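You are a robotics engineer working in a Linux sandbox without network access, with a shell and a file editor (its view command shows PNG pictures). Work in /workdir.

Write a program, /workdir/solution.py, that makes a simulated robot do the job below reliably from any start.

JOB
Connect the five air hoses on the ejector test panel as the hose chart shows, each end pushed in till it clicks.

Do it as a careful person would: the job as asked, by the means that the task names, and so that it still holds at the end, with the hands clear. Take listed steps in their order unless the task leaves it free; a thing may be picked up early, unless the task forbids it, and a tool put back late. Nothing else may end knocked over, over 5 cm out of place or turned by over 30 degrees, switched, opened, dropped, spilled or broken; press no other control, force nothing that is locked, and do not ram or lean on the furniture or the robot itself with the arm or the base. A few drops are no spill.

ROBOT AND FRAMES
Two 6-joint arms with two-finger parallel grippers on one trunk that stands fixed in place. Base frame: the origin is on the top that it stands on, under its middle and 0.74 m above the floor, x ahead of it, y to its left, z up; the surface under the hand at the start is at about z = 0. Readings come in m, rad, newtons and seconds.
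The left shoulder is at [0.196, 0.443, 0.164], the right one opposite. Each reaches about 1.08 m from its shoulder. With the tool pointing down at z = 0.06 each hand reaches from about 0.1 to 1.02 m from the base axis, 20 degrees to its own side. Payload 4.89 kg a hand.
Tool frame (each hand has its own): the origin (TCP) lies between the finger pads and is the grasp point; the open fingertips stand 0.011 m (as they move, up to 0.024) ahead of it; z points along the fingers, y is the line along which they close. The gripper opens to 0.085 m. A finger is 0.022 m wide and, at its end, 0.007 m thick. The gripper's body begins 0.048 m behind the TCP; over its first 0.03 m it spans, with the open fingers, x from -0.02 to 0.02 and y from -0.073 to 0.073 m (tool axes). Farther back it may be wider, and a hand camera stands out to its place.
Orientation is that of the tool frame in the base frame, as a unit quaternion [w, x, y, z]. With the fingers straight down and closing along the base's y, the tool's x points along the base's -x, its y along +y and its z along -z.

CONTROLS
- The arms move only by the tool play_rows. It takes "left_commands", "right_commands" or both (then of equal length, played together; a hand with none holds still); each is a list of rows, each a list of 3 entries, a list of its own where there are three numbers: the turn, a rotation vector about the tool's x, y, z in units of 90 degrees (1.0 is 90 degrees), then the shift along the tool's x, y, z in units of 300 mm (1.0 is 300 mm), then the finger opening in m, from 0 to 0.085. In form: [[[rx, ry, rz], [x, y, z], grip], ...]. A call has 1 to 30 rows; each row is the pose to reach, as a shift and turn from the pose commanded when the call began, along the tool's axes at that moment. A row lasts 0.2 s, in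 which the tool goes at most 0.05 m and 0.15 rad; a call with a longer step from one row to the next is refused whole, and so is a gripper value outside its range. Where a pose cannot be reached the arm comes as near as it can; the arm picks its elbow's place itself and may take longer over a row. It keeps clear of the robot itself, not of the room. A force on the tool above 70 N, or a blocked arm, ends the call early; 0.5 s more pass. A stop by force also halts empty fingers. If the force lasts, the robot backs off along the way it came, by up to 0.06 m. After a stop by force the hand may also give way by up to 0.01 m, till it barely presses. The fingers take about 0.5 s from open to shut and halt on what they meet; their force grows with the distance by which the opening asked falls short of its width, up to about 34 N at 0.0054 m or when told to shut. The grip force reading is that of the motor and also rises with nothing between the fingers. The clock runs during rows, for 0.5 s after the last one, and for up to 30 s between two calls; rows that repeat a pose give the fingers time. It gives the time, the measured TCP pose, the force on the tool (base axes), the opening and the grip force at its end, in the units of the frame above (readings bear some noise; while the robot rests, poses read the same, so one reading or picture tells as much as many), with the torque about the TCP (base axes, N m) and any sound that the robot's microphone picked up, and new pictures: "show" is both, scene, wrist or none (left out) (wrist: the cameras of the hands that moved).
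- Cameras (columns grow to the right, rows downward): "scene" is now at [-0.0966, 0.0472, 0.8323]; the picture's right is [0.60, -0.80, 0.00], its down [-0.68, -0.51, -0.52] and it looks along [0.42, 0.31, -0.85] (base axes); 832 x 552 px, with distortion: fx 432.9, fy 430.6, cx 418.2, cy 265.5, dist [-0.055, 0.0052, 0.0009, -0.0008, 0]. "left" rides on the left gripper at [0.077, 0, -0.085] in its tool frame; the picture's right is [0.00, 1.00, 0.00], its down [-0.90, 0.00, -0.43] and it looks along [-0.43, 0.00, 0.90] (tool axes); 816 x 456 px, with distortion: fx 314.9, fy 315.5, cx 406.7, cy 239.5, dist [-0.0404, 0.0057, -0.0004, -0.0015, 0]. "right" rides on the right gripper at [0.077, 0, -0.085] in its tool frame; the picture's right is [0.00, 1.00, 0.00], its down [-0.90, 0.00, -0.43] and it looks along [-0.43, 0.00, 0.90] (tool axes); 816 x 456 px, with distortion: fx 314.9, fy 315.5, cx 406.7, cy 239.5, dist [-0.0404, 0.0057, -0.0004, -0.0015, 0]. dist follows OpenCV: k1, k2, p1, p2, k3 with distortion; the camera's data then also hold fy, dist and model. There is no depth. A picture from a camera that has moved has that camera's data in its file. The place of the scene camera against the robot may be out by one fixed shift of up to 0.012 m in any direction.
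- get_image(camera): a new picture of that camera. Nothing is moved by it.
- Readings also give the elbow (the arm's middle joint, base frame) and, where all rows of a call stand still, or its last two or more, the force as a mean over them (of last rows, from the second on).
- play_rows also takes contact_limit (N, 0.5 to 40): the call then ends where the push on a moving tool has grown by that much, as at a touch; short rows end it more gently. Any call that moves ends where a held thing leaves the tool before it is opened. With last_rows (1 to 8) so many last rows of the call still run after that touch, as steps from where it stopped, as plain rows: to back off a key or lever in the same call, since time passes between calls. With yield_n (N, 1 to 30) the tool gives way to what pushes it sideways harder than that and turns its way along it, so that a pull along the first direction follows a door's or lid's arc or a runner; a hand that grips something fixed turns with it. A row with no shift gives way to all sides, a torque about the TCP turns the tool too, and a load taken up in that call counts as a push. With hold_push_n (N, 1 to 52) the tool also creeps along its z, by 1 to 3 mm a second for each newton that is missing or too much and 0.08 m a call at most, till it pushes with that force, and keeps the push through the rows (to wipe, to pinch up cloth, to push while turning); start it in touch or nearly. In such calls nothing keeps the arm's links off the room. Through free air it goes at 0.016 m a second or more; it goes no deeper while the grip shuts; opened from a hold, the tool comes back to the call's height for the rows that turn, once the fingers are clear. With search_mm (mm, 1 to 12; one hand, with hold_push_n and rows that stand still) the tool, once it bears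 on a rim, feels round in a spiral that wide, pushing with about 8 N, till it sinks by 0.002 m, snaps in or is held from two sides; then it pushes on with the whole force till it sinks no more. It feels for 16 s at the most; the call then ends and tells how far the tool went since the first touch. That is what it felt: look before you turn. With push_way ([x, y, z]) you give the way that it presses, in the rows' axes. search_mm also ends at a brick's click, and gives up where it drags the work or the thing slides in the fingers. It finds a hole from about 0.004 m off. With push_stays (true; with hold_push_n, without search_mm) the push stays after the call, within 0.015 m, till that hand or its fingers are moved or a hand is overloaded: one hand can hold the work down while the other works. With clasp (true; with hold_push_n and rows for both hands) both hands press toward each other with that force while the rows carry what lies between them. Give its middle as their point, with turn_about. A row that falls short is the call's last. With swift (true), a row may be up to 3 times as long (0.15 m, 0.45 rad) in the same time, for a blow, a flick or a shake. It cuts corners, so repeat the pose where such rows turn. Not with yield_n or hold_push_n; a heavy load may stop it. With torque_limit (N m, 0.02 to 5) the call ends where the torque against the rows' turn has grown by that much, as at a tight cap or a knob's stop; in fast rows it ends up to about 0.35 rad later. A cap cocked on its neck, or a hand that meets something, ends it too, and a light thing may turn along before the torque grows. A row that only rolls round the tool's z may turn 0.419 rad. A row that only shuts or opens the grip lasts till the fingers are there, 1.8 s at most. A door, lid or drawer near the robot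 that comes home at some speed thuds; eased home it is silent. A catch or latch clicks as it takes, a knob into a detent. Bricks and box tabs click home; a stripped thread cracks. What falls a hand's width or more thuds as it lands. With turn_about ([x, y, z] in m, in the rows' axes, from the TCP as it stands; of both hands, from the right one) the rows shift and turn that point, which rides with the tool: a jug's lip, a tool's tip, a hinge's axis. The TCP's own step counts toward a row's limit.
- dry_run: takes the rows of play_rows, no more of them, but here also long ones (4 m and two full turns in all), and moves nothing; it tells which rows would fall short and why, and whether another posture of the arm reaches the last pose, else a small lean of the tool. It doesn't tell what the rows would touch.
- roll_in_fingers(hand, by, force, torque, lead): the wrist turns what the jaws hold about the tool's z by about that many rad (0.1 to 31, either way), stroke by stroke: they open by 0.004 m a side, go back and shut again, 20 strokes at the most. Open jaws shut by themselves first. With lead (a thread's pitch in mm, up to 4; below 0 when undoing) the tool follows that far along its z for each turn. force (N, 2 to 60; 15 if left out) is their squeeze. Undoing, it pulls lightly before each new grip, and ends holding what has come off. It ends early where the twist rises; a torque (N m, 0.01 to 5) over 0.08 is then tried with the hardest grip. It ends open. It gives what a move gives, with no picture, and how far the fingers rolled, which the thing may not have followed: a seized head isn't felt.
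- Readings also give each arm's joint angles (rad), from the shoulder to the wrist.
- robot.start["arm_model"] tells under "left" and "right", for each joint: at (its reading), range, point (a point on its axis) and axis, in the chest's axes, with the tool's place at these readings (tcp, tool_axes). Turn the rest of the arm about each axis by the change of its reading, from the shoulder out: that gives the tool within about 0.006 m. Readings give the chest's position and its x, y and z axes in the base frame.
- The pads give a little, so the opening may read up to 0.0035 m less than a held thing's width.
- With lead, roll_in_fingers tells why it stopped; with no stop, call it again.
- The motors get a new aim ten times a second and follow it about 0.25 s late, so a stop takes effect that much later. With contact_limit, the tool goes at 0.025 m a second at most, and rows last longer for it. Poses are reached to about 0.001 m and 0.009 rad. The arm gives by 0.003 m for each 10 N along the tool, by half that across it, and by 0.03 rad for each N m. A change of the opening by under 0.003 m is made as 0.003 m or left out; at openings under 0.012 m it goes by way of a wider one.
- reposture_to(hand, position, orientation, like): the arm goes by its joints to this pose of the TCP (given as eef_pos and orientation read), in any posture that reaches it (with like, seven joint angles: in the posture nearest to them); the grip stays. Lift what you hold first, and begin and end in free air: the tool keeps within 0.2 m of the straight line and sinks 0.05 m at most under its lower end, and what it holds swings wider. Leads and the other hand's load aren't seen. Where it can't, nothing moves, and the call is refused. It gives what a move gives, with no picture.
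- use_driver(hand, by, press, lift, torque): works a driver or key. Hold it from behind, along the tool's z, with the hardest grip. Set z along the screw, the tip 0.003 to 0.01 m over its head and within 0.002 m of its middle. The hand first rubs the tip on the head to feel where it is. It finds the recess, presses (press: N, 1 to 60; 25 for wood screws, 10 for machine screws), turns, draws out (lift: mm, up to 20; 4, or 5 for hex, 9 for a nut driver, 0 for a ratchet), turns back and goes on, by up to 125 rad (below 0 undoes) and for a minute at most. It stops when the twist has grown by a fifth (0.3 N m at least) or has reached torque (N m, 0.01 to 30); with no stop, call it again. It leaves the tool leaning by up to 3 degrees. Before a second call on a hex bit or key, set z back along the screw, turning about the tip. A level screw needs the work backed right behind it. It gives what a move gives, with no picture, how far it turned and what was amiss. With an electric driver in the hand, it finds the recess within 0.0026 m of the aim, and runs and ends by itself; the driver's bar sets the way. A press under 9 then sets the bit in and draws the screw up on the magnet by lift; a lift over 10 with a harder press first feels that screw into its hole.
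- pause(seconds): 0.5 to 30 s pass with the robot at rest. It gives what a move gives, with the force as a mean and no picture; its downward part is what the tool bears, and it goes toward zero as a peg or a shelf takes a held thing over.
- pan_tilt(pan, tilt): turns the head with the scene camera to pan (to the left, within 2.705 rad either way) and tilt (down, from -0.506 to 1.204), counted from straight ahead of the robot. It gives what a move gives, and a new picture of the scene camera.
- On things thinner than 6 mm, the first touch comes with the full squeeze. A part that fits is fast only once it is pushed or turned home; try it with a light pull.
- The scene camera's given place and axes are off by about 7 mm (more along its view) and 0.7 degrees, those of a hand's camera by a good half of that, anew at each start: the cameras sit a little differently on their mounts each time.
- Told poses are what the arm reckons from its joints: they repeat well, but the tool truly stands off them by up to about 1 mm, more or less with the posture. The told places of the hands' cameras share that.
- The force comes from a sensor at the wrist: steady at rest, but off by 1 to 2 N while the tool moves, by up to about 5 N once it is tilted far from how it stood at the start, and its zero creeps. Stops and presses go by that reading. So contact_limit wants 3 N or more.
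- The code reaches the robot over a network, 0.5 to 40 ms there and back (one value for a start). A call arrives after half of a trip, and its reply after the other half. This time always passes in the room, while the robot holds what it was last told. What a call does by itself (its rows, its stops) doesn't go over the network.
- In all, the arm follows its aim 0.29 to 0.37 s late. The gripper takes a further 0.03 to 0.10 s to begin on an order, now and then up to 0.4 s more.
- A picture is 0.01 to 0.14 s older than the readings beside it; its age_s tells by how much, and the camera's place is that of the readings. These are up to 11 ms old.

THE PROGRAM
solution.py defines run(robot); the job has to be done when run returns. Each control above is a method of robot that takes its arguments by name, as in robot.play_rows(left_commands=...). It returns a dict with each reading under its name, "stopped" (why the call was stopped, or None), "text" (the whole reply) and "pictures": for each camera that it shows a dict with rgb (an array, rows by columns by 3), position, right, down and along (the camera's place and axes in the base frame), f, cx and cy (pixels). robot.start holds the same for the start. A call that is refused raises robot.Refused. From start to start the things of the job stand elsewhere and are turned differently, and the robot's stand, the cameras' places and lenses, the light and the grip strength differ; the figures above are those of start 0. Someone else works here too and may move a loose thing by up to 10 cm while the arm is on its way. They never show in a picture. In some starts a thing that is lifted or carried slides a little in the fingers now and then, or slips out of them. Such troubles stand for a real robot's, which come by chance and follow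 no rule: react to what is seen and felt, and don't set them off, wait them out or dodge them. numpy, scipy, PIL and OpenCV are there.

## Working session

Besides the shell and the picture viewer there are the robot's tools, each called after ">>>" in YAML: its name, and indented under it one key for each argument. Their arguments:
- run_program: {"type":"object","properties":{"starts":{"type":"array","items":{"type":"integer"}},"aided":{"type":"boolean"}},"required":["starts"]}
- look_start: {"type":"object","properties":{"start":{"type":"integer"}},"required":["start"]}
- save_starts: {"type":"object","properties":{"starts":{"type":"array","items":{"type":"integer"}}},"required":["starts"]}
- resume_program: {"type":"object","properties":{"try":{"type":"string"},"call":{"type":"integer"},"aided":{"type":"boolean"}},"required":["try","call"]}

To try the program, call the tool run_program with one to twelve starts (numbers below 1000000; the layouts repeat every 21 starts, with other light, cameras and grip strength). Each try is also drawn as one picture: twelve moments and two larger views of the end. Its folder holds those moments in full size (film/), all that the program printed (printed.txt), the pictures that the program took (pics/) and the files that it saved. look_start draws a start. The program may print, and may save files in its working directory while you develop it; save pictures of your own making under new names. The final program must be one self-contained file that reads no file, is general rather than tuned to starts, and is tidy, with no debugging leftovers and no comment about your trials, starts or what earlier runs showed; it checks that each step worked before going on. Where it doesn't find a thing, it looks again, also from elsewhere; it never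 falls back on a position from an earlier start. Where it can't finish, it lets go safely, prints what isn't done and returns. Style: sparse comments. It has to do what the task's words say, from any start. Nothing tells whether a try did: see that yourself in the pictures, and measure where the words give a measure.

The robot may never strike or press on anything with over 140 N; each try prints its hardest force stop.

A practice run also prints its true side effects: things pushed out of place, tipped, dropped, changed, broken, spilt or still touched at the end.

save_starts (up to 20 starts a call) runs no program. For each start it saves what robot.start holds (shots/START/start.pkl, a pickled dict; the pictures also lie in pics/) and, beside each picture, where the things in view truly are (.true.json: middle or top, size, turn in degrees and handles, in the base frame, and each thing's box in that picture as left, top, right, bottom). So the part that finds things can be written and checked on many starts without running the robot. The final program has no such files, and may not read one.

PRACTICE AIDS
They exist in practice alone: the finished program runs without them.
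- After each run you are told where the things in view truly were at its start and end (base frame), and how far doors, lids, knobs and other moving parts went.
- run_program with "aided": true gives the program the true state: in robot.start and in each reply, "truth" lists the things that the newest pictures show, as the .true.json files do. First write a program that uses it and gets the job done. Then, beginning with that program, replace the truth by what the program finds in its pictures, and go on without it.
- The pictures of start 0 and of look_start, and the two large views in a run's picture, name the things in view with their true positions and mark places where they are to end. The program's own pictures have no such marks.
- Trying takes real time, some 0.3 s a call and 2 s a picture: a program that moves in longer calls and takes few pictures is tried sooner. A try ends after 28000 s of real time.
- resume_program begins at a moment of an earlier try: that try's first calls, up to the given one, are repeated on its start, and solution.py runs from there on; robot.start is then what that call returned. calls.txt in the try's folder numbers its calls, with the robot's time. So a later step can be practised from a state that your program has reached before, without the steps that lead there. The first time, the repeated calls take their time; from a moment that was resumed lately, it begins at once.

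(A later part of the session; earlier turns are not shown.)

```bash
cd /workdir && ls . dev src runs && wc -l src/*.py && cat dev/build.sh && cat dev/hooks.py && cat src/a_geom.py
```

```text
.:
__pycache__
dev
pics
runs
shots
solution.py
src
start0

dev:
base.py
build.sh
cam.py
data.py
hooks.py
kin.py
m1.png
m2.png
m3.png
m_chart.png
m_l.png
m_r.png
m_w12.png
m_w4.png
mont.py
show.py
sum.sh
survey.py
t1.py
t10.py
t11.py
t12.py
t13.py
t2.py
t3.py
t4.py
t5.py
t6.py
t7.py
t8.py
t9.py
v.py

runs:
003_start0
004_start0
005_start0
006_start0
007_start0
008_start0
009_start0
010_start0
010_start1
010_start2
011_start10
011_start11
011_start3
011_start4
011_start5
011_start6
011_start7
011_start8
011_start9
012_start12
012_start13
012_start14
012_start15
012_start16
012_start17
012_start18
012_start19
012_start20
013_start0
014_start0
014_start1
014_start2
014_start3
015_start0
015_start1
015_start2
015_start3

src:
a_geom.py
b_arm.py
c_view.py
d_find.py
e_plan.py
f_job.py
  297 src/a_geom.py
   97 src/b_arm.py
  162 src/c_view.py
  244 src/d_find.py
  247 src/e_plan.py
  413 src/f_job.py
 1460 total
#!/bin/bash
cd /workdir
if [ "$1" = final ]; then cat src/[a-z]_*.py | grep -v '#dev$' > solution.py
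else cat src/[a-z]_*.py dev/hooks.py > solution.py; fi
python -m pyflakes solution.py 2>/dev/null || python -m py_compile solution.py
wc -l solution.py


# ---- dev hooks
import pickle, time
np.set_printoptions(precision=4, suppress=True, linewidth=200)
DEV = {'n': 0, 'truth': [], 'calls': 0, 't': 0.0}
def fmt(x):
    if isinstance(x, (float, np.floating)): return f'{x:.4f}'
    if isinstance(x, (list, tuple)): return '(' + ', '.join(fmt(v) for v in x) + ')'
    return str(x)
def log(*a):
    print(f"[{DEV['calls']} {DEV['t']:.0f}s p{DEV['n']}]", *[fmt(x) for x in a], flush=True)
_listen = Arm.listen
def listen(self, reply):
    DEV['calls'] += 1; DEV['t'] = reply['time_s']
    _listen(self, reply)
    keys = ('time_s', 'left_', 'right_', 'chest', 'head', 'left joints', 'right joints')
    odd = [l for l in reply['text'].split('\n') if l.strip() and not l.startswith(keys)]
    if odd or reply['stopped']: log('      !!', reply['stopped'], odd, self.pose[0])
Arm.listen = listen
def look(self):
    r = self.robot.get_image(camera='left')
    DEV['n'] += 1; DEV['calls'] += 1
    pic = dict(r['pictures']['left'])
    DEV['truth'] = [t for t in r.get('truth') or [] if t['name'].endswith('hose end')] + DEV['truth'][:0]
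    DEV.setdefault('recent', []).append(DEV['truth'])
    small = dict(pic); small['rgb'] = cv2.imencode('.png', pic['rgb'])[1]
    pickle.dump(dict(pic=small, pose=self.pose, width=self.width, truth=r.get('truth'), mount=self.mount, origin=self.room.origin, yaw=self.room.yaw,
                     plugged=dict(self.room.plugged), hoses=dict(self.room.hoses), joints=self.joints, hold=tuple(DEV['job'].hold or ())), open(f"v_{DEV['n']:03d}.pkl", 'wb'))
    return View(pic, self.mount, self.pose, self.width)
Arm.look = look
_init = Job.__init__
def init(self, robot):
    _init(self, robot); DEV['job'] = self
Job.__init__ = init
def truths(colour, n=3):
    return [t for ts in DEV.get('recent', [])[::-1][:n] for t in ts if t['name'].startswith(colour)]
def versus(end):
    ts = [t for t in truths(end.colour) if norm(np.array(t['centre']) - end.centre) < 0.03]
    if not ts: return 'no truth'
    t = ts[0]
    return f"err {np.round(1000 * (end.centre - t['centre']), 1)} yaw {np.degrees(azimuth(end.axis)):.0f}/{t.get('yaw')} tilt {np.degrees(np.arccos(-end.axis[2])):.1f}/{t.get('tilt')}"
def true_flop(job, colour, way):
    c = job.held(colour).centre
    out = []
    for t in truths(colour, 1):
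        d = np.array(t['centre']) - c
        if 0.03 < norm(d) < 0.26: out.append(f"true flop {np.degrees(wrap(azimuth(d) - way - np.pi)):.0f} reach {norm(d[:2]):.3f} dz {d[2]:.3f}")
    return out
"""Connects the five air hoses of the ejector test panel, with the left arm and its camera."""
import collections
import functools
import itertools

import cv2
import numpy as np
from scipy import ndimage
from scipy.optimize import least_squares
from scipy.sparse import coo_matrix
from scipy.sparse.csgraph import dijkstra
from scipy.spatial import cKDTree
from scipy.spatial.transform import Rotation

UP = np.array([0.0, 0.0, 1.0])

# The panel's frame lies on the table under port P, x toward the chart.
PORTS = {
    "P": (0.0, 0.0, 0.060), "AIR": (0.023, 0.085, 0.0645),
    "1A": (-0.05, 0.024, 0.060), "LEFT OUT": (-0.025, 0.135, 0.054),
    "2A": (-0.05, -0.024, 0.060), "RIGHT OUT": (-0.025, -0.135, 0.054),
    "1B": (-0.1, 0.024, 0.060), "LEFT BACK": (-0.095, 0.135, 0.054),
    "2B": (-0.1, -0.024, 0.060), "RIGHT BACK": (-0.095, -0.135, 0.054),
}

# Places along a hose end, from its middle toward its tip.
TIP, FRONT, CHAMFER, REAR, FERRULE = 0.018, 0.008, -0.016, -0.019, -0.025
SLEEVE_R, HOSE_R, HOSE_LENGTH, HOME_DEPTH = 0.0065, 0.003, 0.22, 0.009


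def dot(a, b):
    return (a * b).sum(-1)


def norm(v):
    return np.linalg.norm(v, axis=-1)


def unit(v):
    v = np.asarray(v, float)
    return v / np.maximum(norm(v), 1e-12)[..., None]


def across(v, axis):
    return unit(v - axis * dot(v, axis)[..., None])


def heading(angle):
    return np.stack([np.cos(angle), np.sin(angle), np.zeros_like(angle)], -1)


def azimuth(v):
    return np.arctan2(v[..., 1], v[..., 0])


def wrap(angle):
    return (angle + np.pi) % (2 * np.pi) - np.pi


def rotation(vector):
    return Rotation.from_rotvec(vector).as_matrix()


def turn_between(R0, R1):
    return Rotation.from_matrix(R0.T @ R1).as_rotvec()


def axes(x, z):
    return np.stack([x, np.cross(z, x), z], -1)


def line(start, end, step=0.02, turn=0.1):
    """Poses from start (left out) to end."""
    (p0, R0), (p1, R1) = start, end
    d = turn_between(R0, R1)
    n = max(1, int(np.ceil(max(norm(p1 - p0) / step, norm(d) / turn))))
    return [(p0 + (p1 - p0) * k / n, R0 @ rotation(d * k / n)) for k in range(1, n + 1)]


def to_segment(points, a, b):
    d = b - a
    t = np.clip(dot(points - a, d) / np.maximum(dot(d, d), 1e-12), 0, 1)
    return norm(points - a - d * t[..., None])


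# ---------------------------------------------------------------- the left arm

BASE = np.array([0.06, 0.42, 0.164])
UPPER_ARM, FOREARM, WRIST_SIDE, WRIST, HAND = 0.425, 0.392, 0.134, 0.1, 0.2421
JOINT_LOW = np.array([-2.2, -0.85, 0.3, -1.05, 0.35, -3.0])
JOINT_HIGH = np.array([1.25, 1.7, 2.8, 4.65, 2.8, 3.0])
CAMERA_AT = np.array([0.077, 0.0, -0.085])
CAMERA_LEAN = 0.445
FINGERTIP, FINGER_HALF = 0.024, 0.011


def links(q):
    q = np.asarray(q, float)
    out, side = heading(-q[..., 0]), heading(-q[..., 0] - np.pi / 2)

    def lean(a):
        return out * np.sin(a)[..., None] + UP * np.cos(a)[..., None]

    elbow = BASE + UPPER_ARM * lean(q[..., 1])
    wrist1 = elbow + FOREARM * lean(q[..., 1] + q[..., 2])
    pitch = q[..., 1] + q[..., 2] - q[..., 3]
    u = lean(pitch + np.pi / 2)
    z = side * np.cos(q[..., 4:5]) - lean(pitch) * np.sin(q[..., 4:5])
    x = np.cross(z, u) * np.sin(q[..., 5:6]) - u * np.cos(q[..., 5:6])
    wrist2 = wrist1 + WRIST_SIDE * side
    return {"side": side, "u": u, "elbow": elbow, "wrist1": wrist1, "wrist2": wrist2,
            "p": wrist2 + WRIST * u + HAND * z, "R": axes(x, z)}


def forward(q):
    parts = links(q)
    return parts["p"], parts["R"]


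def inverse(p, R):
    """Joint angles for poses; NaN where a pose is out of reach."""
    x, z = R[..., 0], R[..., 2]
    w = p - HAND * z - BASE
    reach = norm(w[..., :2])
    with np.errstate(invalid="ignore", divide="ignore"):
        yaw = azimuth(w) + np.arcsin(WRIST_SIDE / reach)
        out, side = heading(yaw), heading(yaw - np.pi / 2)
        pitch = np.arctan2(-dot(z, out), -z[..., 2])
        u = out * np.cos(pitch)[..., None] - UP * np.sin(pitch)[..., None]
        v = w - WRIST * u
        bend = np.arccos((dot(v, out) ** 2 + v[..., 2] ** 2 - UPPER_ARM ** 2 - FOREARM ** 2)
                         / (2 * UPPER_ARM * FOREARM))
        lift = np.arctan2(dot(v, out), v[..., 2]) - np.arctan2(
            FOREARM * np.sin(bend), UPPER_ARM + FOREARM * np.cos(bend))
        q = np.stack([-yaw, lift, bend, wrap(lift + bend - pitch - 1.8) + 1.8,
                      np.arccos(np.clip(dot(z, side), -1, 1)),
                      np.arctan2(dot(x, np.cross(z, u)), -dot(x, u))], -1)
        good = ((q > JOINT_LOW) & (q < JOINT_HIGH)).all(-1) & (reach > 0.175)
    return np.where(good[..., None], q, np.nan)


def hand_balls(opening):
    """Balls (x, y, z, radius) that cover the hand; the first twelve are the pads."""
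    h = opening / 2
    tip = FINGERTIP - 0.013 * (max(opening - 0.02, 0) / 0.065) ** 2
    balls = [(x, s * (h + 0.0035), tip - z, 0.0037)
             for z in (0.003, 0.017, 0.033) for s in (-1, 1) for x in (-0.008, 0.008)]
    for s in (-1, 1):
        balls += [(0, s * (h + 0.01), tip - 0.028, 0.01), (0, s * (h + 0.014), tip - 0.046, 0.015),
                  (0, s * (h / 2 + 0.034), -0.04, 0.016), (0, s * 0.052, -0.06, 0.017),
                  (0, s * 0.05, -0.08, 0.016), (0, s * 0.014, -0.045, 0.021), (0, s * 0.02, -0.075, 0.026)]
    balls += [(0, 0, z, 0.041) for z in (-0.11, -0.14, -0.17)]
    balls += [(0.083, 0, -0.096, 0.021), (0.058, 0, -0.115, 0.014),
              (-0.05, 0, -0.1, 0.021), (-0.05, 0, -0.117, 0.021)]
    return np.array(balls)


def body_balls(parts, opening):
    """Centres and radii of balls over the hand, then the wrist (nine), then the rest of the arm."""
    side, u, z, elbow = parts["side"], parts["u"], parts["R"][..., 2], parts["elbow"]
    rods = [(parts["p"] - 0.2 * z, parts["p"] - 0.262 * z, 0.046, 3),
            (parts["wrist2"] - 0.025 * u, parts["wrist2"] + 0.06 * u, 0.046, 3),
            (parts["wrist1"] - 0.02 * side, parts["wrist1"] + 0.09 * side, 0.046, 3),
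            (parts["wrist1"], elbow, 0.046, 7), (elbow, elbow + 0.15 * side, 0.066, 3)]
    hand = hand_balls(opening)
    arm = np.stack([a + (b - a) * t for a, b, _, n in rods for t in np.linspace(0, 1, n)], -2)
    return (np.concatenate([parts["p"][..., None, :] + hand[:, :3] @ parts["R"].swapaxes(-1, -2), arm], -2),
            np.r_[hand[:, 3], [r for _, _, r, n in rods for _ in range(n)]])


def to_upper_arm(points, parts):
    """Distance from the base, the shoulder and the upper arm."""
    side, elbow = parts["side"][..., None, :], parts["elbow"][..., None, :]
    return np.minimum(np.minimum(to_segment(points, BASE + 0.138 * side, elbow + 0.138 * side) - 0.052,
                                 to_segment(points, BASE, BASE + 0.15 * side) - 0.065),
                      to_segment(points, BASE * [1, 1, 0], BASE + 0.02 * UP) - 0.075)


# ---------------------------------------------------------------- the room

# Boxes in the panel's frame: x from, x to, y from, y to, top.
PANEL_BOXES = [
    (-0.156, 0.053, -0.179, 0.179, 0.008), (-0.135, 0.02, -0.048, 0.048, 0.047),
    (-0.138, -0.01, 0.12, 0.15, 0.041), (-0.138, -0.01, -0.15, -0.12, 0.041),
    (-0.14, -0.125, 0.113, 0.157, 0.041), (-0.14, -0.125, -0.157, -0.113, 0.041),
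    (0.003, 0.043, 0.065, 0.105, 0.052), (0.04, 0.075, 0.075, 0.095, 0.04),
]
TRAY_BOX = (-0.3, 0.08, -0.9, -0.495, 0.07)
LEFT_WALL, BACK_WALL = 0.396, 0.38
CHART_FOOT, CHART_HALF, CHART_TOP, CHART_LEAN = 0.172, 0.23, 0.268, 0.6


class Room:
    def __init__(self, origin, yaw=0.0):
        self.origin, self.yaw = np.asarray(origin, float), yaw
        self.R = rotation(UP * yaw)
        self.plugged = {}
        self.hoses = {}

    def place(self, local):
        return self.origin + np.asarray(local) @ self.R.T

    def local(self, points):
        return (points - self.origin) @ self.R

    def port(self, name):
        return self.place(PORTS[name])

    def to_panel(self, points, plugs=True):
        v = self.local(points)
        x, y, z = v[..., 0], v[..., 1], v[..., 2]
        best = np.full(x.shape, 1.0)
        for x0, x1, y0, y1, top in PANEL_BOXES + [TRAY_BOX]:
            dx, dy = np.maximum(x0 - x, x - x1), np.maximum(y0 - y, y - y1)
            best = np.minimum(best, outside(dx, dy, z - top))
        for name, (px, py, top) in PORTS.items():
            r = np.hypot(x - px, y - py)
            best = np.minimum(best, outside(r - 0.0085, z - top))
            if plugs and name in self.plugged:
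                best = np.minimum(best, outside(r - SLEEVE_R, z - top - 0.034))
        return best

    def to_walls(self, points):
        v = self.local(points)
        x, y, z = v[..., 0], v[..., 1], v[..., 2]
        face = (CHART_FOOT - x) * np.cos(CHART_LEAN) + z * np.sin(CHART_LEAN)
        chart = np.maximum(outside(face, np.abs(y) - CHART_HALF), z - CHART_TOP)
        mast = outside(np.hypot(points[..., 0] + 0.02, points[..., 1]) - 0.11, points[..., 2] - 0.95)
        return np.minimum.reduce([chart, mast, LEFT_WALL - y, BACK_WALL - x])

    def clearance(self, q, opening):
        """Room to spare, beyond each part's margin, for each row of joint angles."""
        q = np.asarray(q, float)
        result = np.full(q.shape[:-1], -1.0)
        valid = ~np.isnan(q).any(-1)
        if not valid.any():
            return result
        parts = links(q[valid])
        centres, radii = body_balls(parts, opening)
        n = len(hand_balls(opening))
        margin = np.r_[np.full(12, 0.001), np.full(n - 12, 0.003), np.full(len(radii) - n, 0.01)]
        table = centres[..., 2] - self.origin[2] - radii
        table[:, :12] = np.where(table[:, :12] > 0.0008, 0.05, table[:, :12])
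        spare = np.minimum(np.minimum(self.to_panel(centres), self.to_walls(centres) - 0.003) - radii, table)
        own = to_upper_arm(centres[:, :n + 9], parts) - radii[:n + 9]
        fore = to_segment(centres[:, :n], parts["elbow"][:, None], parts["wrist1"][:, None]) - 0.045 - radii[:n]
        result[valid] = np.minimum.reduce([(spare - margin).min(1), own.min(1) - 0.022, fore.min(1) - 0.012])
        return result

    def to_hoses(self, points, hoses=None):
        cloud = np.concatenate([np.full((1, 3), 9.0), *(self.hoses.values() if hoses is None else hoses)])
        return np.minimum(cKDTree(cloud).query(points, distance_upper_bound=0.1)[0], 0.1) - HOSE_R

    def brushing(self, q, opening, hoses=None, shoulder=True):
        """How far the arm would come into the margin around the hoses."""
        parts = links(np.nan_to_num(q))
        centres, radii = body_balls(parts, opening)
        depth = (radii[:-10] + 0.004 - self.to_hoses(centres[..., :-10, :], hoses)).max(-1)
        if shoulder:
            depth = np.maximum(depth, 0.5 * (0.065 - self.to_hoses(BASE + 0.15 * parts["side"], hoses)))
        return np.maximum(depth, 0)

    def route(self, start, goal, opening, floor=0.0):
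        """A free path in joint space, with the TCP above floor; None if there is none."""
        slack = min(0.0, *self.clearance(np.array([start, goal]), opening)) - 1e-4
        low = min(floor, forward(start)[0][2], forward(goal)[0][2]) - 0.01

        def free(a, b):
            q = np.linspace(a, b, int(np.abs(b - a).max() / 0.04) + 2)
            return (forward(q)[0][:, 2].min() >= low and self.clearance(q, opening).min() >= slack
                    and self.brushing(q, opening, shoulder=False).max() <= touch)

        touch = self.brushing(np.array([start, goal]), opening, shoulder=False).max() + 0.002
        if free(start, goal):
            return [start, goal]
        random = np.random.default_rng(0)
        for spread in np.linspace(0.1, 0.9, 300):
            vias = [start + (goal - start) * t + random.normal(0, spread, 6) * [0.6, 0.6, 0.6, 1, 0.6, 0.6]
                    for t in ([0.5] if random.random() < 0.5 else [0.2, 0.8])]
            path = [start] + [np.clip(v, JOINT_LOW, JOINT_HIGH) for v in vias] + [goal]
            if all(free(a, b) for a, b in zip(path, path[1:])):
                return path
        return None


def outside(*gaps):
    """Signed distance from a body, given the signed gaps to its perpendicular faces."""
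    return np.sqrt(sum(np.maximum(g, 0) ** 2 for g in gaps)) + np.minimum(np.maximum.reduce(gaps), 0)


def camera_pose(eye, target, away, above=0.0):
    """The tool pose whose camera looks from eye at target, with the fingers toward away."""
    along = unit(np.asarray(target, float) - eye)
    down = across(np.asarray(away, float), along)
    c, s = np.cos(CAMERA_LEAN - above), np.sin(CAMERA_LEAN - above)
    R = axes(-along * s - down * c, along * c - down * s)
    return eye - R @ CAMERA_AT, R
```

```bash
cd /workdir && cat src/b_arm.py src/c_view.py
```

```text
# ---------------------------------------------------------------- moving

class Arm:
    def __init__(self, robot, room):
        self.robot, self.room = robot, room
        self.reply = robot.start
        self.aim = self.pose
        self.grip = min(self.width, 0.085)
        self.mount = np.zeros(6)
        self.sounds, self.trail = [], []

    @property
    def pose(self):
        w, x, y, z = self.reply["left_orientation"]
        return np.array(self.reply["left_eef_pos"]), Rotation.from_quat([x, y, z, w]).as_matrix()

    @property
    def joints(self):
        return np.delete(self.reply["left_joint angles"], 2)

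    @property
    def width(self):
        return self.reply["left_grip_width"]

    @property
    def force(self):
        return np.array(self.reply.get("left_mean force", self.reply["left_contact_force"]))

    def listen(self, reply):
        self.reply = reply
        self.sounds += [text for text in reply["text"].split("\n") if text.startswith("heard")]

    def play(self, poses, grip=None, hold=0, loaded=False, **options):
        """Runs through poses; False if the arm was stopped or fell short."""
        if grip is not None:
            self.grip = grip
        poses = list(poses) or [self.aim]
        poses += poses[-1:] * hold
        for first in range(0, len(poses), 30):
            part = poses[first:first + 30]
            p0, R0 = self.aim
            rows = [[(turn_between(R0, R) / (np.pi / 2)).tolist(), (R0.T @ (p - p0) / 0.3).tolist(), self.grip]
                    for p, R in part]
            self.listen(self.robot.play_rows(left_commands=rows, **options))
            self.aim = part[-1]
            p, R = self.pose
            astray = norm(p - self.aim[0]) > 0.004 or norm(turn_between(R, self.aim[1])) > 0.025
            if self.reply["stopped"] or (astray and not loaded):
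                self.aim = self.pose
                self.trail += part[:np.argmin([norm(at - p) + 0.1 * norm(turn_between(turned, R)) for at, turned in part])]
                return False
            self.trail += part
        return True

    def follow(self, poses, **options):
        """Like play, for poses that may lie far apart, and in short calls."""
        path = [pose for a, b in zip([self.aim] + poses, poses) for pose in line(a, b, 0.03, 0.13)]
        return all(self.play(path[first:first + 8], **options) for first in range(0, len(path), 8))

    def move(self, p, R=None, step=0.03, turn=0.1, **options):
        return self.play(line(self.aim, (p, self.aim[1] if R is None else R), step, turn), **options)

    def settle(self, p, R):
        """Takes out what is left between the aim and the reached pose."""
        for _ in range(2):
            at, turned = self.pose
            if norm(at - p) < 0.0005 and norm(turn_between(turned, R)) < 0.007:
                break
            self.aim = self.pose
            self.move(p, R, hold=2)

    def travel(self, p, R, floor=0.0, speed=1.0, grip=None, hold=1):
        """Goes to a pose by a free path."""
        goal = inverse(p, R)
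        for _ in range(3):
            opening = max(self.width, self.grip if grip is None else grip) if self.grip else self.width
            path = None if np.isnan(goal).any() else self.room.route(self.joints, goal, opening, floor)
            if path is None:
                return False
            q = np.concatenate([np.linspace(a, b, 200) for a, b in zip(path, path[1:])])
            at, turned = forward(q)
            cost = np.maximum.reduce([
                norm(np.diff(at, axis=0)) / 0.042, np.abs(np.diff(q, axis=0)).max(1) / 0.14,
                Rotation.from_matrix(turned[:-1].swapaxes(1, 2) @ turned[1:]).magnitude() / 0.125]) / speed
            total = np.r_[0, np.cumsum(cost)]
            picks = np.searchsorted(total, np.linspace(0, total[-1], int(total[-1]) + 2)[1:-1])
            if self.play([(at[i], turned[i]) for i in picks] + [(p, R)], grip=grip, hold=hold):
                return True
        return False

    def wait(self, seconds):
        self.listen(self.robot.pause(seconds=seconds))

    def look(self):
        return View(self.robot.get_image(camera="left")["pictures"]["left"], self.mount, self.pose, self.width)


# ---------------------------------------------------------------- pictures

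class View:
    def __init__(self, picture, mount, pose, opening):
        self.rgb, self.pose, self.opening = picture["rgb"], pose, opening
        self.told = (np.array(picture["position"], float), Rotation.from_matrix(
            np.array([picture["right"], picture["down"], picture["along"]], float).T).as_matrix())
        self.f = picture["f"]
        self.K = np.array([[self.f, 0, picture["cx"]], [0, picture["fy"], picture["cy"]], [0, 0, 1.0]])
        self.dist = np.array(picture["dist"], float)
        self.gray = cv2.GaussianBlur(self.rgb.astype(np.float32).mean(2), (0, 0), 0.6)
        self.masks = {}
        self.remount(mount)

    def remount(self, mount):
        p, R = self.told
        self.eye, self.R = p + R @ mount[:3], R @ rotation(mount[3:6])

    def depth(self, points):
        return (points - self.eye) @ self.R[:, 2]

    def project(self, points):
        c = (points - self.eye) @ self.R
        z = np.maximum(c[..., 2], 1e-3)
        x, y = np.clip(c[..., 0] / z, -2, 2), np.clip(c[..., 1] / z, -2, 2)
        k1, k2, p1, p2, k3 = self.dist
        r2 = x * x + y * y
        radial = 1 + r2 * (k1 + r2 * (k2 + r2 * k3))
        u = x * radial + 2 * p1 * x * y + p2 * (r2 + 2 * x * x)
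        v = y * radial + 2 * p2 * x * y + p1 * (r2 + 2 * y * y)
        return np.stack([self.K[0, 0] * u + self.K[0, 2], self.K[1, 1] * v + self.K[1, 2]], -1)

    def rays(self, pixels):
        flat = cv2.undistortPointsIter(np.asarray(pixels, float).reshape(-1, 1, 2), self.K, self.dist,
                                       None, None, (cv2.TERM_CRITERIA_COUNT, 20, 0)).reshape(-1, 2)
        return unit(np.c_[flat, np.ones(len(flat))] @ self.R.T)

    def hand(self):
        """The pixels that the hand covers."""
        p, R = self.pose
        balls = hand_balls(self.opening)
        shell = (balls[:, None, :3] + (1.15 * balls[:, None, 3:] + 0.001) * directions(40)) @ R.T + p
        covered = np.zeros(self.gray.shape, np.uint8)
        for side, first in ((-1, 12), (1, 19)):
            pad = list(np.flatnonzero(balls[:12, 1] * side > 0))
            for group in (pad, pad[2:] + [first, first + 1], [first + 1, first + 2, first + 3]):
                outline = cv2.convexHull(self.project(shell[group].reshape(-1, 3)).astype(np.int32))
                cv2.fillConvexPoly(covered, outline, 1)
        return covered > 0

    def balanced(self):
        rgb = cv2.GaussianBlur(self.rgb.astype(np.float32), (0, 0), 0.6)
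        lit = rgb[::4, ::4][self.gray[::4, ::4] > 0.8 * np.median(self.gray)] + 1
        return cv2.split(rgb / np.median(lit / lit.mean(1, keepdims=True), 0))

    def stain(self, colour):
        """A picture that is bright where this colour is."""
        r, g, b = self.balanced
        return (r + g) / 2 - b if colour == "yellow" else b - r if colour == "blue" else -self.gray

    def mask(self, colour):
        if colour not in self.masks:
            if colour == "black":
                matt = cv2.morphologyEx(self.gray, cv2.MORPH_OPEN, np.ones((3, 3)))
                around = cv2.morphologyEx(matt, cv2.MORPH_CLOSE, np.ones((55, 55)))
                found = (matt < 0.52 * np.minimum(around, 170)) & ~self.mask("blue") & ~self.mask("yellow")
            else:
                found = self.stain(colour) > (2 * self.gray + 20) * (0.15 if colour == "yellow" else 0.23)
            gloss = np.ones((5, 5) if colour == "black" else (3, 3))
            found = cv2.morphologyEx((found & ~self.hand).astype(np.uint8), cv2.MORPH_CLOSE, gloss)
            self.masks[colour] = found > 0
        return self.masks[colour]

    def shows(self, colour, points):
        """1 where points have the colour, 0 where they have not, NaN where they are out of sight."""
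        u, v = np.moveaxis(np.rint(self.project(points)).astype(int), -1, 0)
        rows, columns = self.gray.shape
        inside = (u >= 0) & (u < columns) & (v >= 0) & (v < rows) & (self.depth(points) > 0.02)
        u, v = u * inside, v * inside
        return np.where(inside & ~self.hand[v, u], self.mask(colour)[v, u], np.nan)


def sample(image, pixels, beyond=np.nan):
    return ndimage.map_coordinates(image, [pixels[..., 1], pixels[..., 0]], order=1, cval=beyond)


def circle(radius, n=16):
    return radius * heading(np.arange(n) * 2 * np.pi / n)


def directions(n):
    z = (2 * np.arange(n) + 1) / n - 1
    return heading(np.arange(n) * 2.39996) * np.sqrt(1 - z * z)[:, None] + UP * z[:, None]


def port_contrast(view, centres):
    """How much each place looks like a dark bore in a bright ring."""
    ring = sample(view.gray, view.project(centres[..., None, :] + circle(0.0055, 8)), 0.0)
    bore = sample(view.gray, view.project(centres[..., None, :] + circle(0.0012, 3)), 255.0)
    low = np.sort(ring, -1)[..., 1]
    return np.clip((low - bore.mean(-1)) / (low + 20), 0, 0.4) / 0.4


def find_panel(view):
    """The room whose ports match the picture best, or None."""
    xs, ys = np.arange(0.12, 0.56, 0.001), np.arange(0.14, 0.72, 0.001)
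    grid = np.stack(np.meshgrid(xs, ys, [0.0], indexing="ij"), -1)[:, :, 0]
    layers = {top: ndimage.gaussian_filter(ndimage.maximum_filter(port_contrast(view, grid + UP * top), 4), 1)
              for top in {p[2] for p in PORTS.values()}}
    best = (0.0, None)
    for yaw in np.arange(-0.3, 0.301, 0.0125):
        total = sum(ndimage.shift(layers[p[2]], -np.round((rotation(UP * yaw) @ p)[:2] / 0.001), order=0)
                    for p in PORTS.values())
        i, j = np.unravel_index(total.argmax(), total.shape)
        if total[i, j] > best[0]:
            best = (total[i, j], Room(grid[i, j], yaw))
    return best[1] if best[0] > 5 else None


def find_bore(view, centre, reach):
    """The pixel of the bore within reach of centre, or None."""
    offsets = np.arange(-reach, reach + 1e-6, 0.0005)
    near = centre + np.stack(np.meshgrid(offsets, offsets, [0.0]), -1).reshape(-1, 3)
    contrast = port_contrast(view, near)
    if contrast.max() < 0.6:
        return None
    centre = near[contrast > 0.9 * contrast.max()].mean(0)
    radii, spokes = np.arange(0.001, 0.0056, 0.0001), circle(1.0, 24)
    for _ in range(3):
        profile = sample(view.gray, view.project(centre + spokes[:, None] * radii[:, None]))
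        if np.isnan(profile).any():
            return None
        dark, bright = profile[:, :4].mean(), profile[:, -8:].mean(1, keepdims=True)
        edge = radii[0] + 0.0001 * np.clip(2.5 - 4 * (profile - dark) / np.maximum(bright - dark, 1), 0, 1).sum(1)
        shift = 2 * (spokes * edge[:, None]).mean(0)
        centre = centre + shift
    return view.project(centre) if np.std(edge - spokes @ shift) < 0.0003 else None


def calibrate(views, room):
    """Fits the camera's mount and the panel's place to the ports in all views."""
    x = np.r_[np.zeros(6), room.origin, room.yaw]
    for reach in (0.009, 0.003):
        seen = [(view, name, find_bore(view, room.port(name), reach)) for view in views for name in PORTS]
        seen = [s for s in seen if s[2] is not None]
        if len(seen) < 20:
            return None

        def misfit(x):
            trial = Room(x[6:9], x[9])
            for view in views:
                view.remount(x[:6])
            errors = [view.project(trial.port(name)) - pixel for view, name, pixel in seen]
            return np.r_[np.concatenate(errors), x[:3] / 0.02, x[3:6] / 0.03]

        x = least_squares(misfit, x, loss="soft_l1", f_scale=0.4, x_scale=0.001).x
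        error, room = np.median(np.abs(misfit(x))), Room(x[6:9], x[9])
    return (x[:6], room) if error < 0.8 else None
```

```bash
cd /workdir && cat src/d_find.py
```

```text
# ---------------------------------------------------------------- finding hoses

End = collections.namedtuple("End", "colour centre axis")
MIDDLE = (FRONT + REAR) / 2
PATCH = np.stack(np.meshgrid(*[np.arange(-0.036, 0.0361, 0.0015)] * 2), -1).reshape(-1, 2)
PATCH = PATCH[norm(PATCH) < 0.036]


def square_to(axis):
    u = across(np.eye(3)[np.abs(axis).argmin()], axis)
    return np.array([u, np.cross(axis, u)])


def blobs(view, colour):
    """Rays to the thick spots of a colour, with the depth that each would have as a sleeve."""
    thickness = cv2.distanceTransform(view.mask(colour).astype(np.uint8), cv2.DIST_L2, 5)
    peaks = np.argwhere((thickness >= ndimage.maximum_filter(thickness, 9)) & (thickness > 3.8) & (thickness < 30))
    taken, found = np.zeros(thickness.shape, bool), []
    for v, u in sorted(peaks, key=lambda at: -thickness[at[0], at[1]]):
        if taken[v, u]:
            continue
        size = thickness[v, u]
        top, left = max(v - int(3.5 * size), 0), max(u - int(3.5 * size), 0)
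        window = np.s_[top:v + int(3.5 * size) + 1, left:u + int(3.5 * size) + 1]
        labels = ndimage.label(thickness[window] > 0.72 * size, np.ones((3, 3)))[0]
        core = labels == labels[v - top, u - left]
        taken[window] |= core
        if core.sum() < 3 * size * size:
            row, column = ndimage.center_of_mass(core)
            found.append((view.rays([left + column, top + row])[0], view.f * SLEEVE_R / size))
    return found


@functools.cache
def stencils():
    """Parts of PATCH (sleeve, hose, around, ahead) for sleeves at 48 turns and 10 slants."""
    turn, slant = np.divmod(np.arange(480), 10)
    way = heading(turn * np.pi / 24)[:, :2]
    along, aside = way @ PATCH.T, (way[:, ::-1] * [1, -1]) @ PATCH.T
    short, steep = np.cos(slant * np.pi / 18)[:, None], np.sin(slant * np.pi / 18)[:, None]

    def rod(start, stop, radius):
        bulge = steep * np.sqrt(np.maximum(radius ** 2 - aside ** 2, 0))
        return ((np.abs(aside) < radius) & (along > (start - MIDDLE) * short - bulge)
                & (along < (stop - MIDDLE) * short + bulge))

    body = rod(REAR - 0.002, FRONT + 0.002, 0.0082)
    return np.array([rod(REAR + 0.002, FRONT - 0.001, 0.0056), rod(FERRULE - 0.012, FERRULE - 0.002, 0.0025),
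                     rod(REAR - 0.005, TIP + 0.003, 0.0125) & ~body & ~rod(-0.06, REAR, 0.0055),
                     rod(FRONT, TIP + 0.012, 0.003) & ~body], np.float32)


def likeness(view, colour, middle, trial_axes):
    """For each axis, how much the picture looks like a sleeve there; NaN if it is out of sight."""
    ray = unit(middle - view.eye)
    plane, parts = square_to(ray), stencils()
    shown = view.shows(colour, middle + PATCH @ plane).astype(np.float32)
    seen = parts @ np.isfinite(shown).astype(np.float32)
    score = np.array([0.8, 0.2, -1.2, -0.2]) @ (parts @ np.nan_to_num(shown) / np.maximum(seen, 3))
    score[seen[0] < 0.6 * parts[0].sum(1)] = np.nan
    turn = np.rint(azimuth(trial_axes @ plane.T) * 24 / np.pi) % 48
    slant = np.rint(np.arcsin(np.minimum(np.abs(trial_axes @ ray), 1)) * 18 / np.pi)
    return score[(10 * turn + slant).astype(int)]


def outline(view, centre, axis):
    """Points of a sleeve (along, across, across) on its outline in the picture, with their normals."""
    ring = circle(1.0, 32)[:, :2]
    body = np.concatenate([np.c_[np.full(32, s), ring * r] for s, r in (
        (FRONT, SLEEVE_R - 0.0006), (FRONT - 0.0006, SLEEVE_R), (CHAMFER, SLEEVE_R), (REAR, 0.0048))])
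    frame = np.vstack([axis, square_to(axis)])
    pixels = view.project(centre + body @ frame)
    hull = cv2.convexHull(pixels.astype(np.float32), returnPoints=False)[:, 0]
    edges = np.roll(pixels[hull], -1, 0) - pixels[hull]
    run = np.r_[0, np.cumsum(norm(edges))]
    spots = np.arange(0, run[-1], max(run[-1] / 70, 1.0))
    k = np.searchsorted(run, spots, "right") - 1
    t = ((spots - run[k]) / norm(edges)[k])[:, None]
    points = body[hull[k]] * (1 - t) + body[np.roll(hull, -1)[k]] * t
    normals = unit(edges[k][:, ::-1] * [1, -1])
    at = view.project(centre + points @ frame)
    normals *= np.sign(dot(normals, at - pixels.mean(0)))[:, None]
    scale = view.f / view.depth(centre)
    tip, front, rear, tail = view.project(centre + np.outer([TIP, FRONT, REAR, FERRULE - 0.01], axis))
    clear = (to_segment(at, tip, front) > 0.0034 * scale) & (to_segment(at, rear, tail) > 0.005 * scale)
    return points[clear] @ frame, normals[clear]


def fit_end(views, end):
    """Fits a sleeve's outline to the pictures; also gives the share of it that each one confirms."""
    centre, axis = end.centre, end.axis
    stains = [view.stain(end.colour) for view in views]
    for reach in (0.003, 0.002, 0.0015, 0.001, 0.001):
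        tilts, slopes, errors, weights, owners = square_to(axis), [], [], [], []
        for index, (view, stain) in enumerate(zip(views, stains)):
            points, normals = outline(view, centre, axis)
            seen = ~np.isnan(view.shows(end.colour, centre + points))
            points, normals = points[seen], normals[seen]
            pixels, scale = view.project(centre + points), view.f / view.depth(centre)
            steps = np.linspace(-1, 1, 31) * max(reach * scale, 2.0)
            probes = pixels[:, None] + normals[:, None] * steps[:, None]
            drop = np.nan_to_num(sample(stain, probes - 0.6 * normals[:, None])
                                 - sample(stain, probes + 0.6 * normals[:, None]))
            peak = drop.max(1, initial=0)
            top = np.maximum(drop - 0.75 * peak[:, None], 0) + 1e-9
            moves = [np.broadcast_to(e, points.shape) for e in np.eye(3)] + [np.cross(t, points) for t in tilts]
            shifts = [dot(view.project(centre + points + 1e-4 * m) - pixels, normals) / 1e-4 for m in moves]
            slopes.append(np.stack(shifts + [np.full(len(points), k == index) for k in range(len(views))], -1))
            errors.append(top @ steps / top.sum(1))
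            weights.append(np.clip(peak / 8 - 0.5, 0, 1))
            owners.append(np.full(len(points), index))
        J, e, w, owners = (np.concatenate(v) for v in (slopes, errors, weights, owners))
        # The unknowns: a shift, a tilt, and how far each picture's blur swells the outline.
        prior = np.diag(np.r_[np.full(3, 1e5), np.full(2, 10.0), np.full(len(views), 1.0)])
        x = np.zeros(len(prior))
        for softness in (3.0, 1.5, 0.8, 0.5, 0.5):
            robust = w / (1 + ((e - J @ x) / softness) ** 2) ** 2
            x = np.linalg.solve((J.T * robust) @ J + prior, (J.T * robust) @ e)
        centre, axis = centre + x[:3], rotation(x[3:5] @ tilts) @ axis
    agrees = (np.abs(e - J @ x) < 0.6) & (w > 0.5) & (np.abs(x[5 + owners]) < 1.3)
    return End(end.colour, centre, axis), [agrees[owners == i].sum() / max((owners == i).sum(), 25)
                                           for i in range(len(views))]


def judge(views, end):
    middle = end.centre + MIDDLE * end.axis
    return np.array([likeness(view, end.colour, middle, end.axis[None])[0] for view in views])


def has_metal(view, end):
    """Whether the ferrule or the stem shows bright beside a black sleeve."""
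    def gray(places):
        points = end.centre + np.outer(places, end.axis)[:, None] + circle(0.0015, 5)[:, :2] @ square_to(end.axis)
        return sample(view.gray, view.project(points), 0.0)

    dark = np.median(gray(np.linspace(CHAMFER, FRONT, 9)))
    return max(gray([-0.021, -0.023]).max(), gray([0.012, 0.015]).max()) > 1.5 * dark + 35


def guess_sleeves(views, colour, room):
    """Places, best first, where a thick spot in one view meets the same colour in the others."""
    guesses, disc = [], PATCH[norm(PATCH) < 0.0065]
    for view in views:
        for ray, depth in blobs(view, colour):
            points = view.eye + np.outer(np.arange(0.65 * depth, 1.7 * depth, 0.002) / (ray @ view.R[:, 2]), ray)
            possible = ((points[:, 2] > 0.001) & (points[:, 2] < 0.25) & (room.to_panel(points, plugs=False) > 0.002)
                        & (room.to_walls(points) > -0.03) & (norm((points - BASE)[:, :2]) > 0.075))
            support = np.zeros(len(points))
            for other in views:
                toward = unit(points[len(points) // 2] - other.eye)
                if toward @ ray < 0.99 and possible.any():
                    support += np.nan_to_num(other.shows(colour, points[:, None] + disc @ square_to(toward))).mean(1)
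            smooth = ndimage.gaussian_filter1d(support, 1.5) * possible
            peaks = np.flatnonzero((smooth >= ndimage.maximum_filter1d(smooth, 15)) & (support > 0.65) & possible)
            guesses += [(smooth[k], points[k]) for k in peaks]
    return [place for _, place in sorted(guesses, key=lambda guess: -guess[0])]


def find_ends(views, colour, room):
    """The hose ends that at least two of the views show."""
    trial_axes, tried, ends = directions(400), [], []
    for middle in guess_sleeves(views, colour, room):
        if any(norm(middle - e.centre) < 0.016 for e in ends) or any(norm(middle - m) < 0.003 for m in tried):
            continue
        tried.append(middle)
        scores = np.array([likeness(view, colour, middle, trial_axes) for view in views])
        best = np.maximum(np.nan_to_num(scores) - 0.25, 0).sum(0).argmax()
        witnesses = [view for view, score in zip(views, scores[:, best]) if score > 0.35]
        if len(witnesses) < 2:
            continue
        end, shares = fit_end(witnesses, End(colour, middle - MIDDLE * trial_axes[best], trial_axes[best]))
        scores = judge(views, end)
        flipped = End(colour, end.centre + 2 * MIDDLE * end.axis, -end.axis)
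        if np.nansum(judge(witnesses, flipped)) > np.nansum(judge(witnesses, end)):
            end, shares = fit_end(witnesses, flipped)
            scores = judge(views, end)
        if (sorted(shares)[-2] > 0.65 and (scores > 0.6).sum() >= max(2, (scores < 0.2).sum())
                and all(norm(end.centre - e.centre) > 0.011 for e in ends)
                and room.to_panel(end.centre, plugs=False) > 0.004
                and (colour != "black" or sum(has_metal(view, end) for view in witnesses) >= 2)):
            ends.append(end)
    return ends


def arch(one, other, n=24):
    """The line that a hose would take between two ends."""
    a, b = one.centre + FERRULE * one.axis, other.centre + FERRULE * other.axis
    t = np.linspace(0, 1, 200)[:, None]
    for pull in np.arange(0.03, 0.2, 0.005):
        curve = ((1 - t) ** 3 * a + 3 * t * (1 - t) ** 2 * (a - pull * one.axis)
                 + 3 * t * t * (1 - t) * (b - pull * other.axis) + t ** 3 * b)
        run = np.r_[0, np.cumsum(norm(np.diff(curve, axis=0)))]
        if run[-1] > HOSE_LENGTH:
            break
    return curve[np.searchsorted(run, np.linspace(0, 0.999 * run[-1], n))]


def trace(views, root, room):
    """Follows a hose from one end; gives its line, its other end and the share that the pictures confirm."""
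    masks = [view.mask(root.colour) for view in views]
    fields = [ndimage.gaussian_filter(ndimage.distance_transform_edt(mask) - ndimage.distance_transform_edt(~mask), 0.7)
              for mask in masks]

    def strays(points, radius):
        inside = np.array([np.where(np.isnan(view.shows(root.colour, points)), np.nan,
                                    sample(field, view.project(points)) * view.depth(points) / view.f)
                           for view, field in zip(views, fields)])
        return np.where(inside > radius + 0.005, np.nan, np.clip(radius - inside, 0, 0.005))

    bends = np.vstack([0 * UP, 0.13 * directions(14), 0.3 * directions(22), 0.55 * directions(22)])
    radii = [HOSE_R] * 24 + [0.004, SLEEVE_R, 0.004]
    lines, ways, costs = (root.centre + FERRULE * root.axis)[None, None], -root.axis[None], np.zeros(1)
    for radius in radii:
        turned = unit(ways[:, None] + bends)
        points = lines[:, -1:] + HOSE_LENGTH / 24 * turned
        stiffness, weight = (60, 1) if radius == HOSE_R else (200, 2)
        total = costs[:, None] + stiffness * (1 - dot(turned, ways[:, None])) + weight * (
            np.nan_to_num(strays(points, radius), nan=0.0024) ** 2 / 0.0022 ** 2).sum(0)
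        total += 3 * (np.minimum(points[..., 2], room.to_panel(points, plugs=False)) < 0)
        order = np.argsort(total, axis=None)[:6000]
        cells = np.rint(np.c_[points.reshape(-1, 3)[order] / 0.002, turned.reshape(-1, 3)[order] / 0.25])
        keep = order[np.sort(np.unique(cells, axis=0, return_index=True)[1])[:500]]
        parent, bend = np.divmod(keep, len(bends))
        lines = np.concatenate([lines[parent], points[parent, bend][:, None]], 1)
        ways, costs = turned[parent, bend], total[parent, bend]
    best = lines[0]
    axis = unit(best[-1] - best[-4])
    confirmed = (strays(best[1:], np.array(radii)) < 0.003).sum(0) >= 2
    fine = np.stack([np.interp(np.linspace(0, 24, 73), np.arange(25), v) for v in best[:25].T], -1)
    return fine, End(root.colour, best[-4] - FERRULE * axis, axis), confirmed.mean()


def lying_hoses(views, room):
    """Points of the table that hoses cover."""
    grid = np.stack(np.meshgrid(np.arange(-0.38, 0.36, 0.002), np.arange(-0.49, 0.4, 0.002), [0.004]), -1)
    points = room.place(grid.reshape(-1, 3))
    points = points[(room.to_panel(points) > 0) & (room.to_walls(points) > 0)]
    covered = np.zeros(len(points), bool)
    for colour in ("yellow", "blue", "black"):
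        shown = np.array([view.shows(colour, points) for view in views])
        covered |= (shown == 1).sum(0) >= np.maximum(2, 2 * (shown == 0).sum(0) + 1)
    return points[covered]
```

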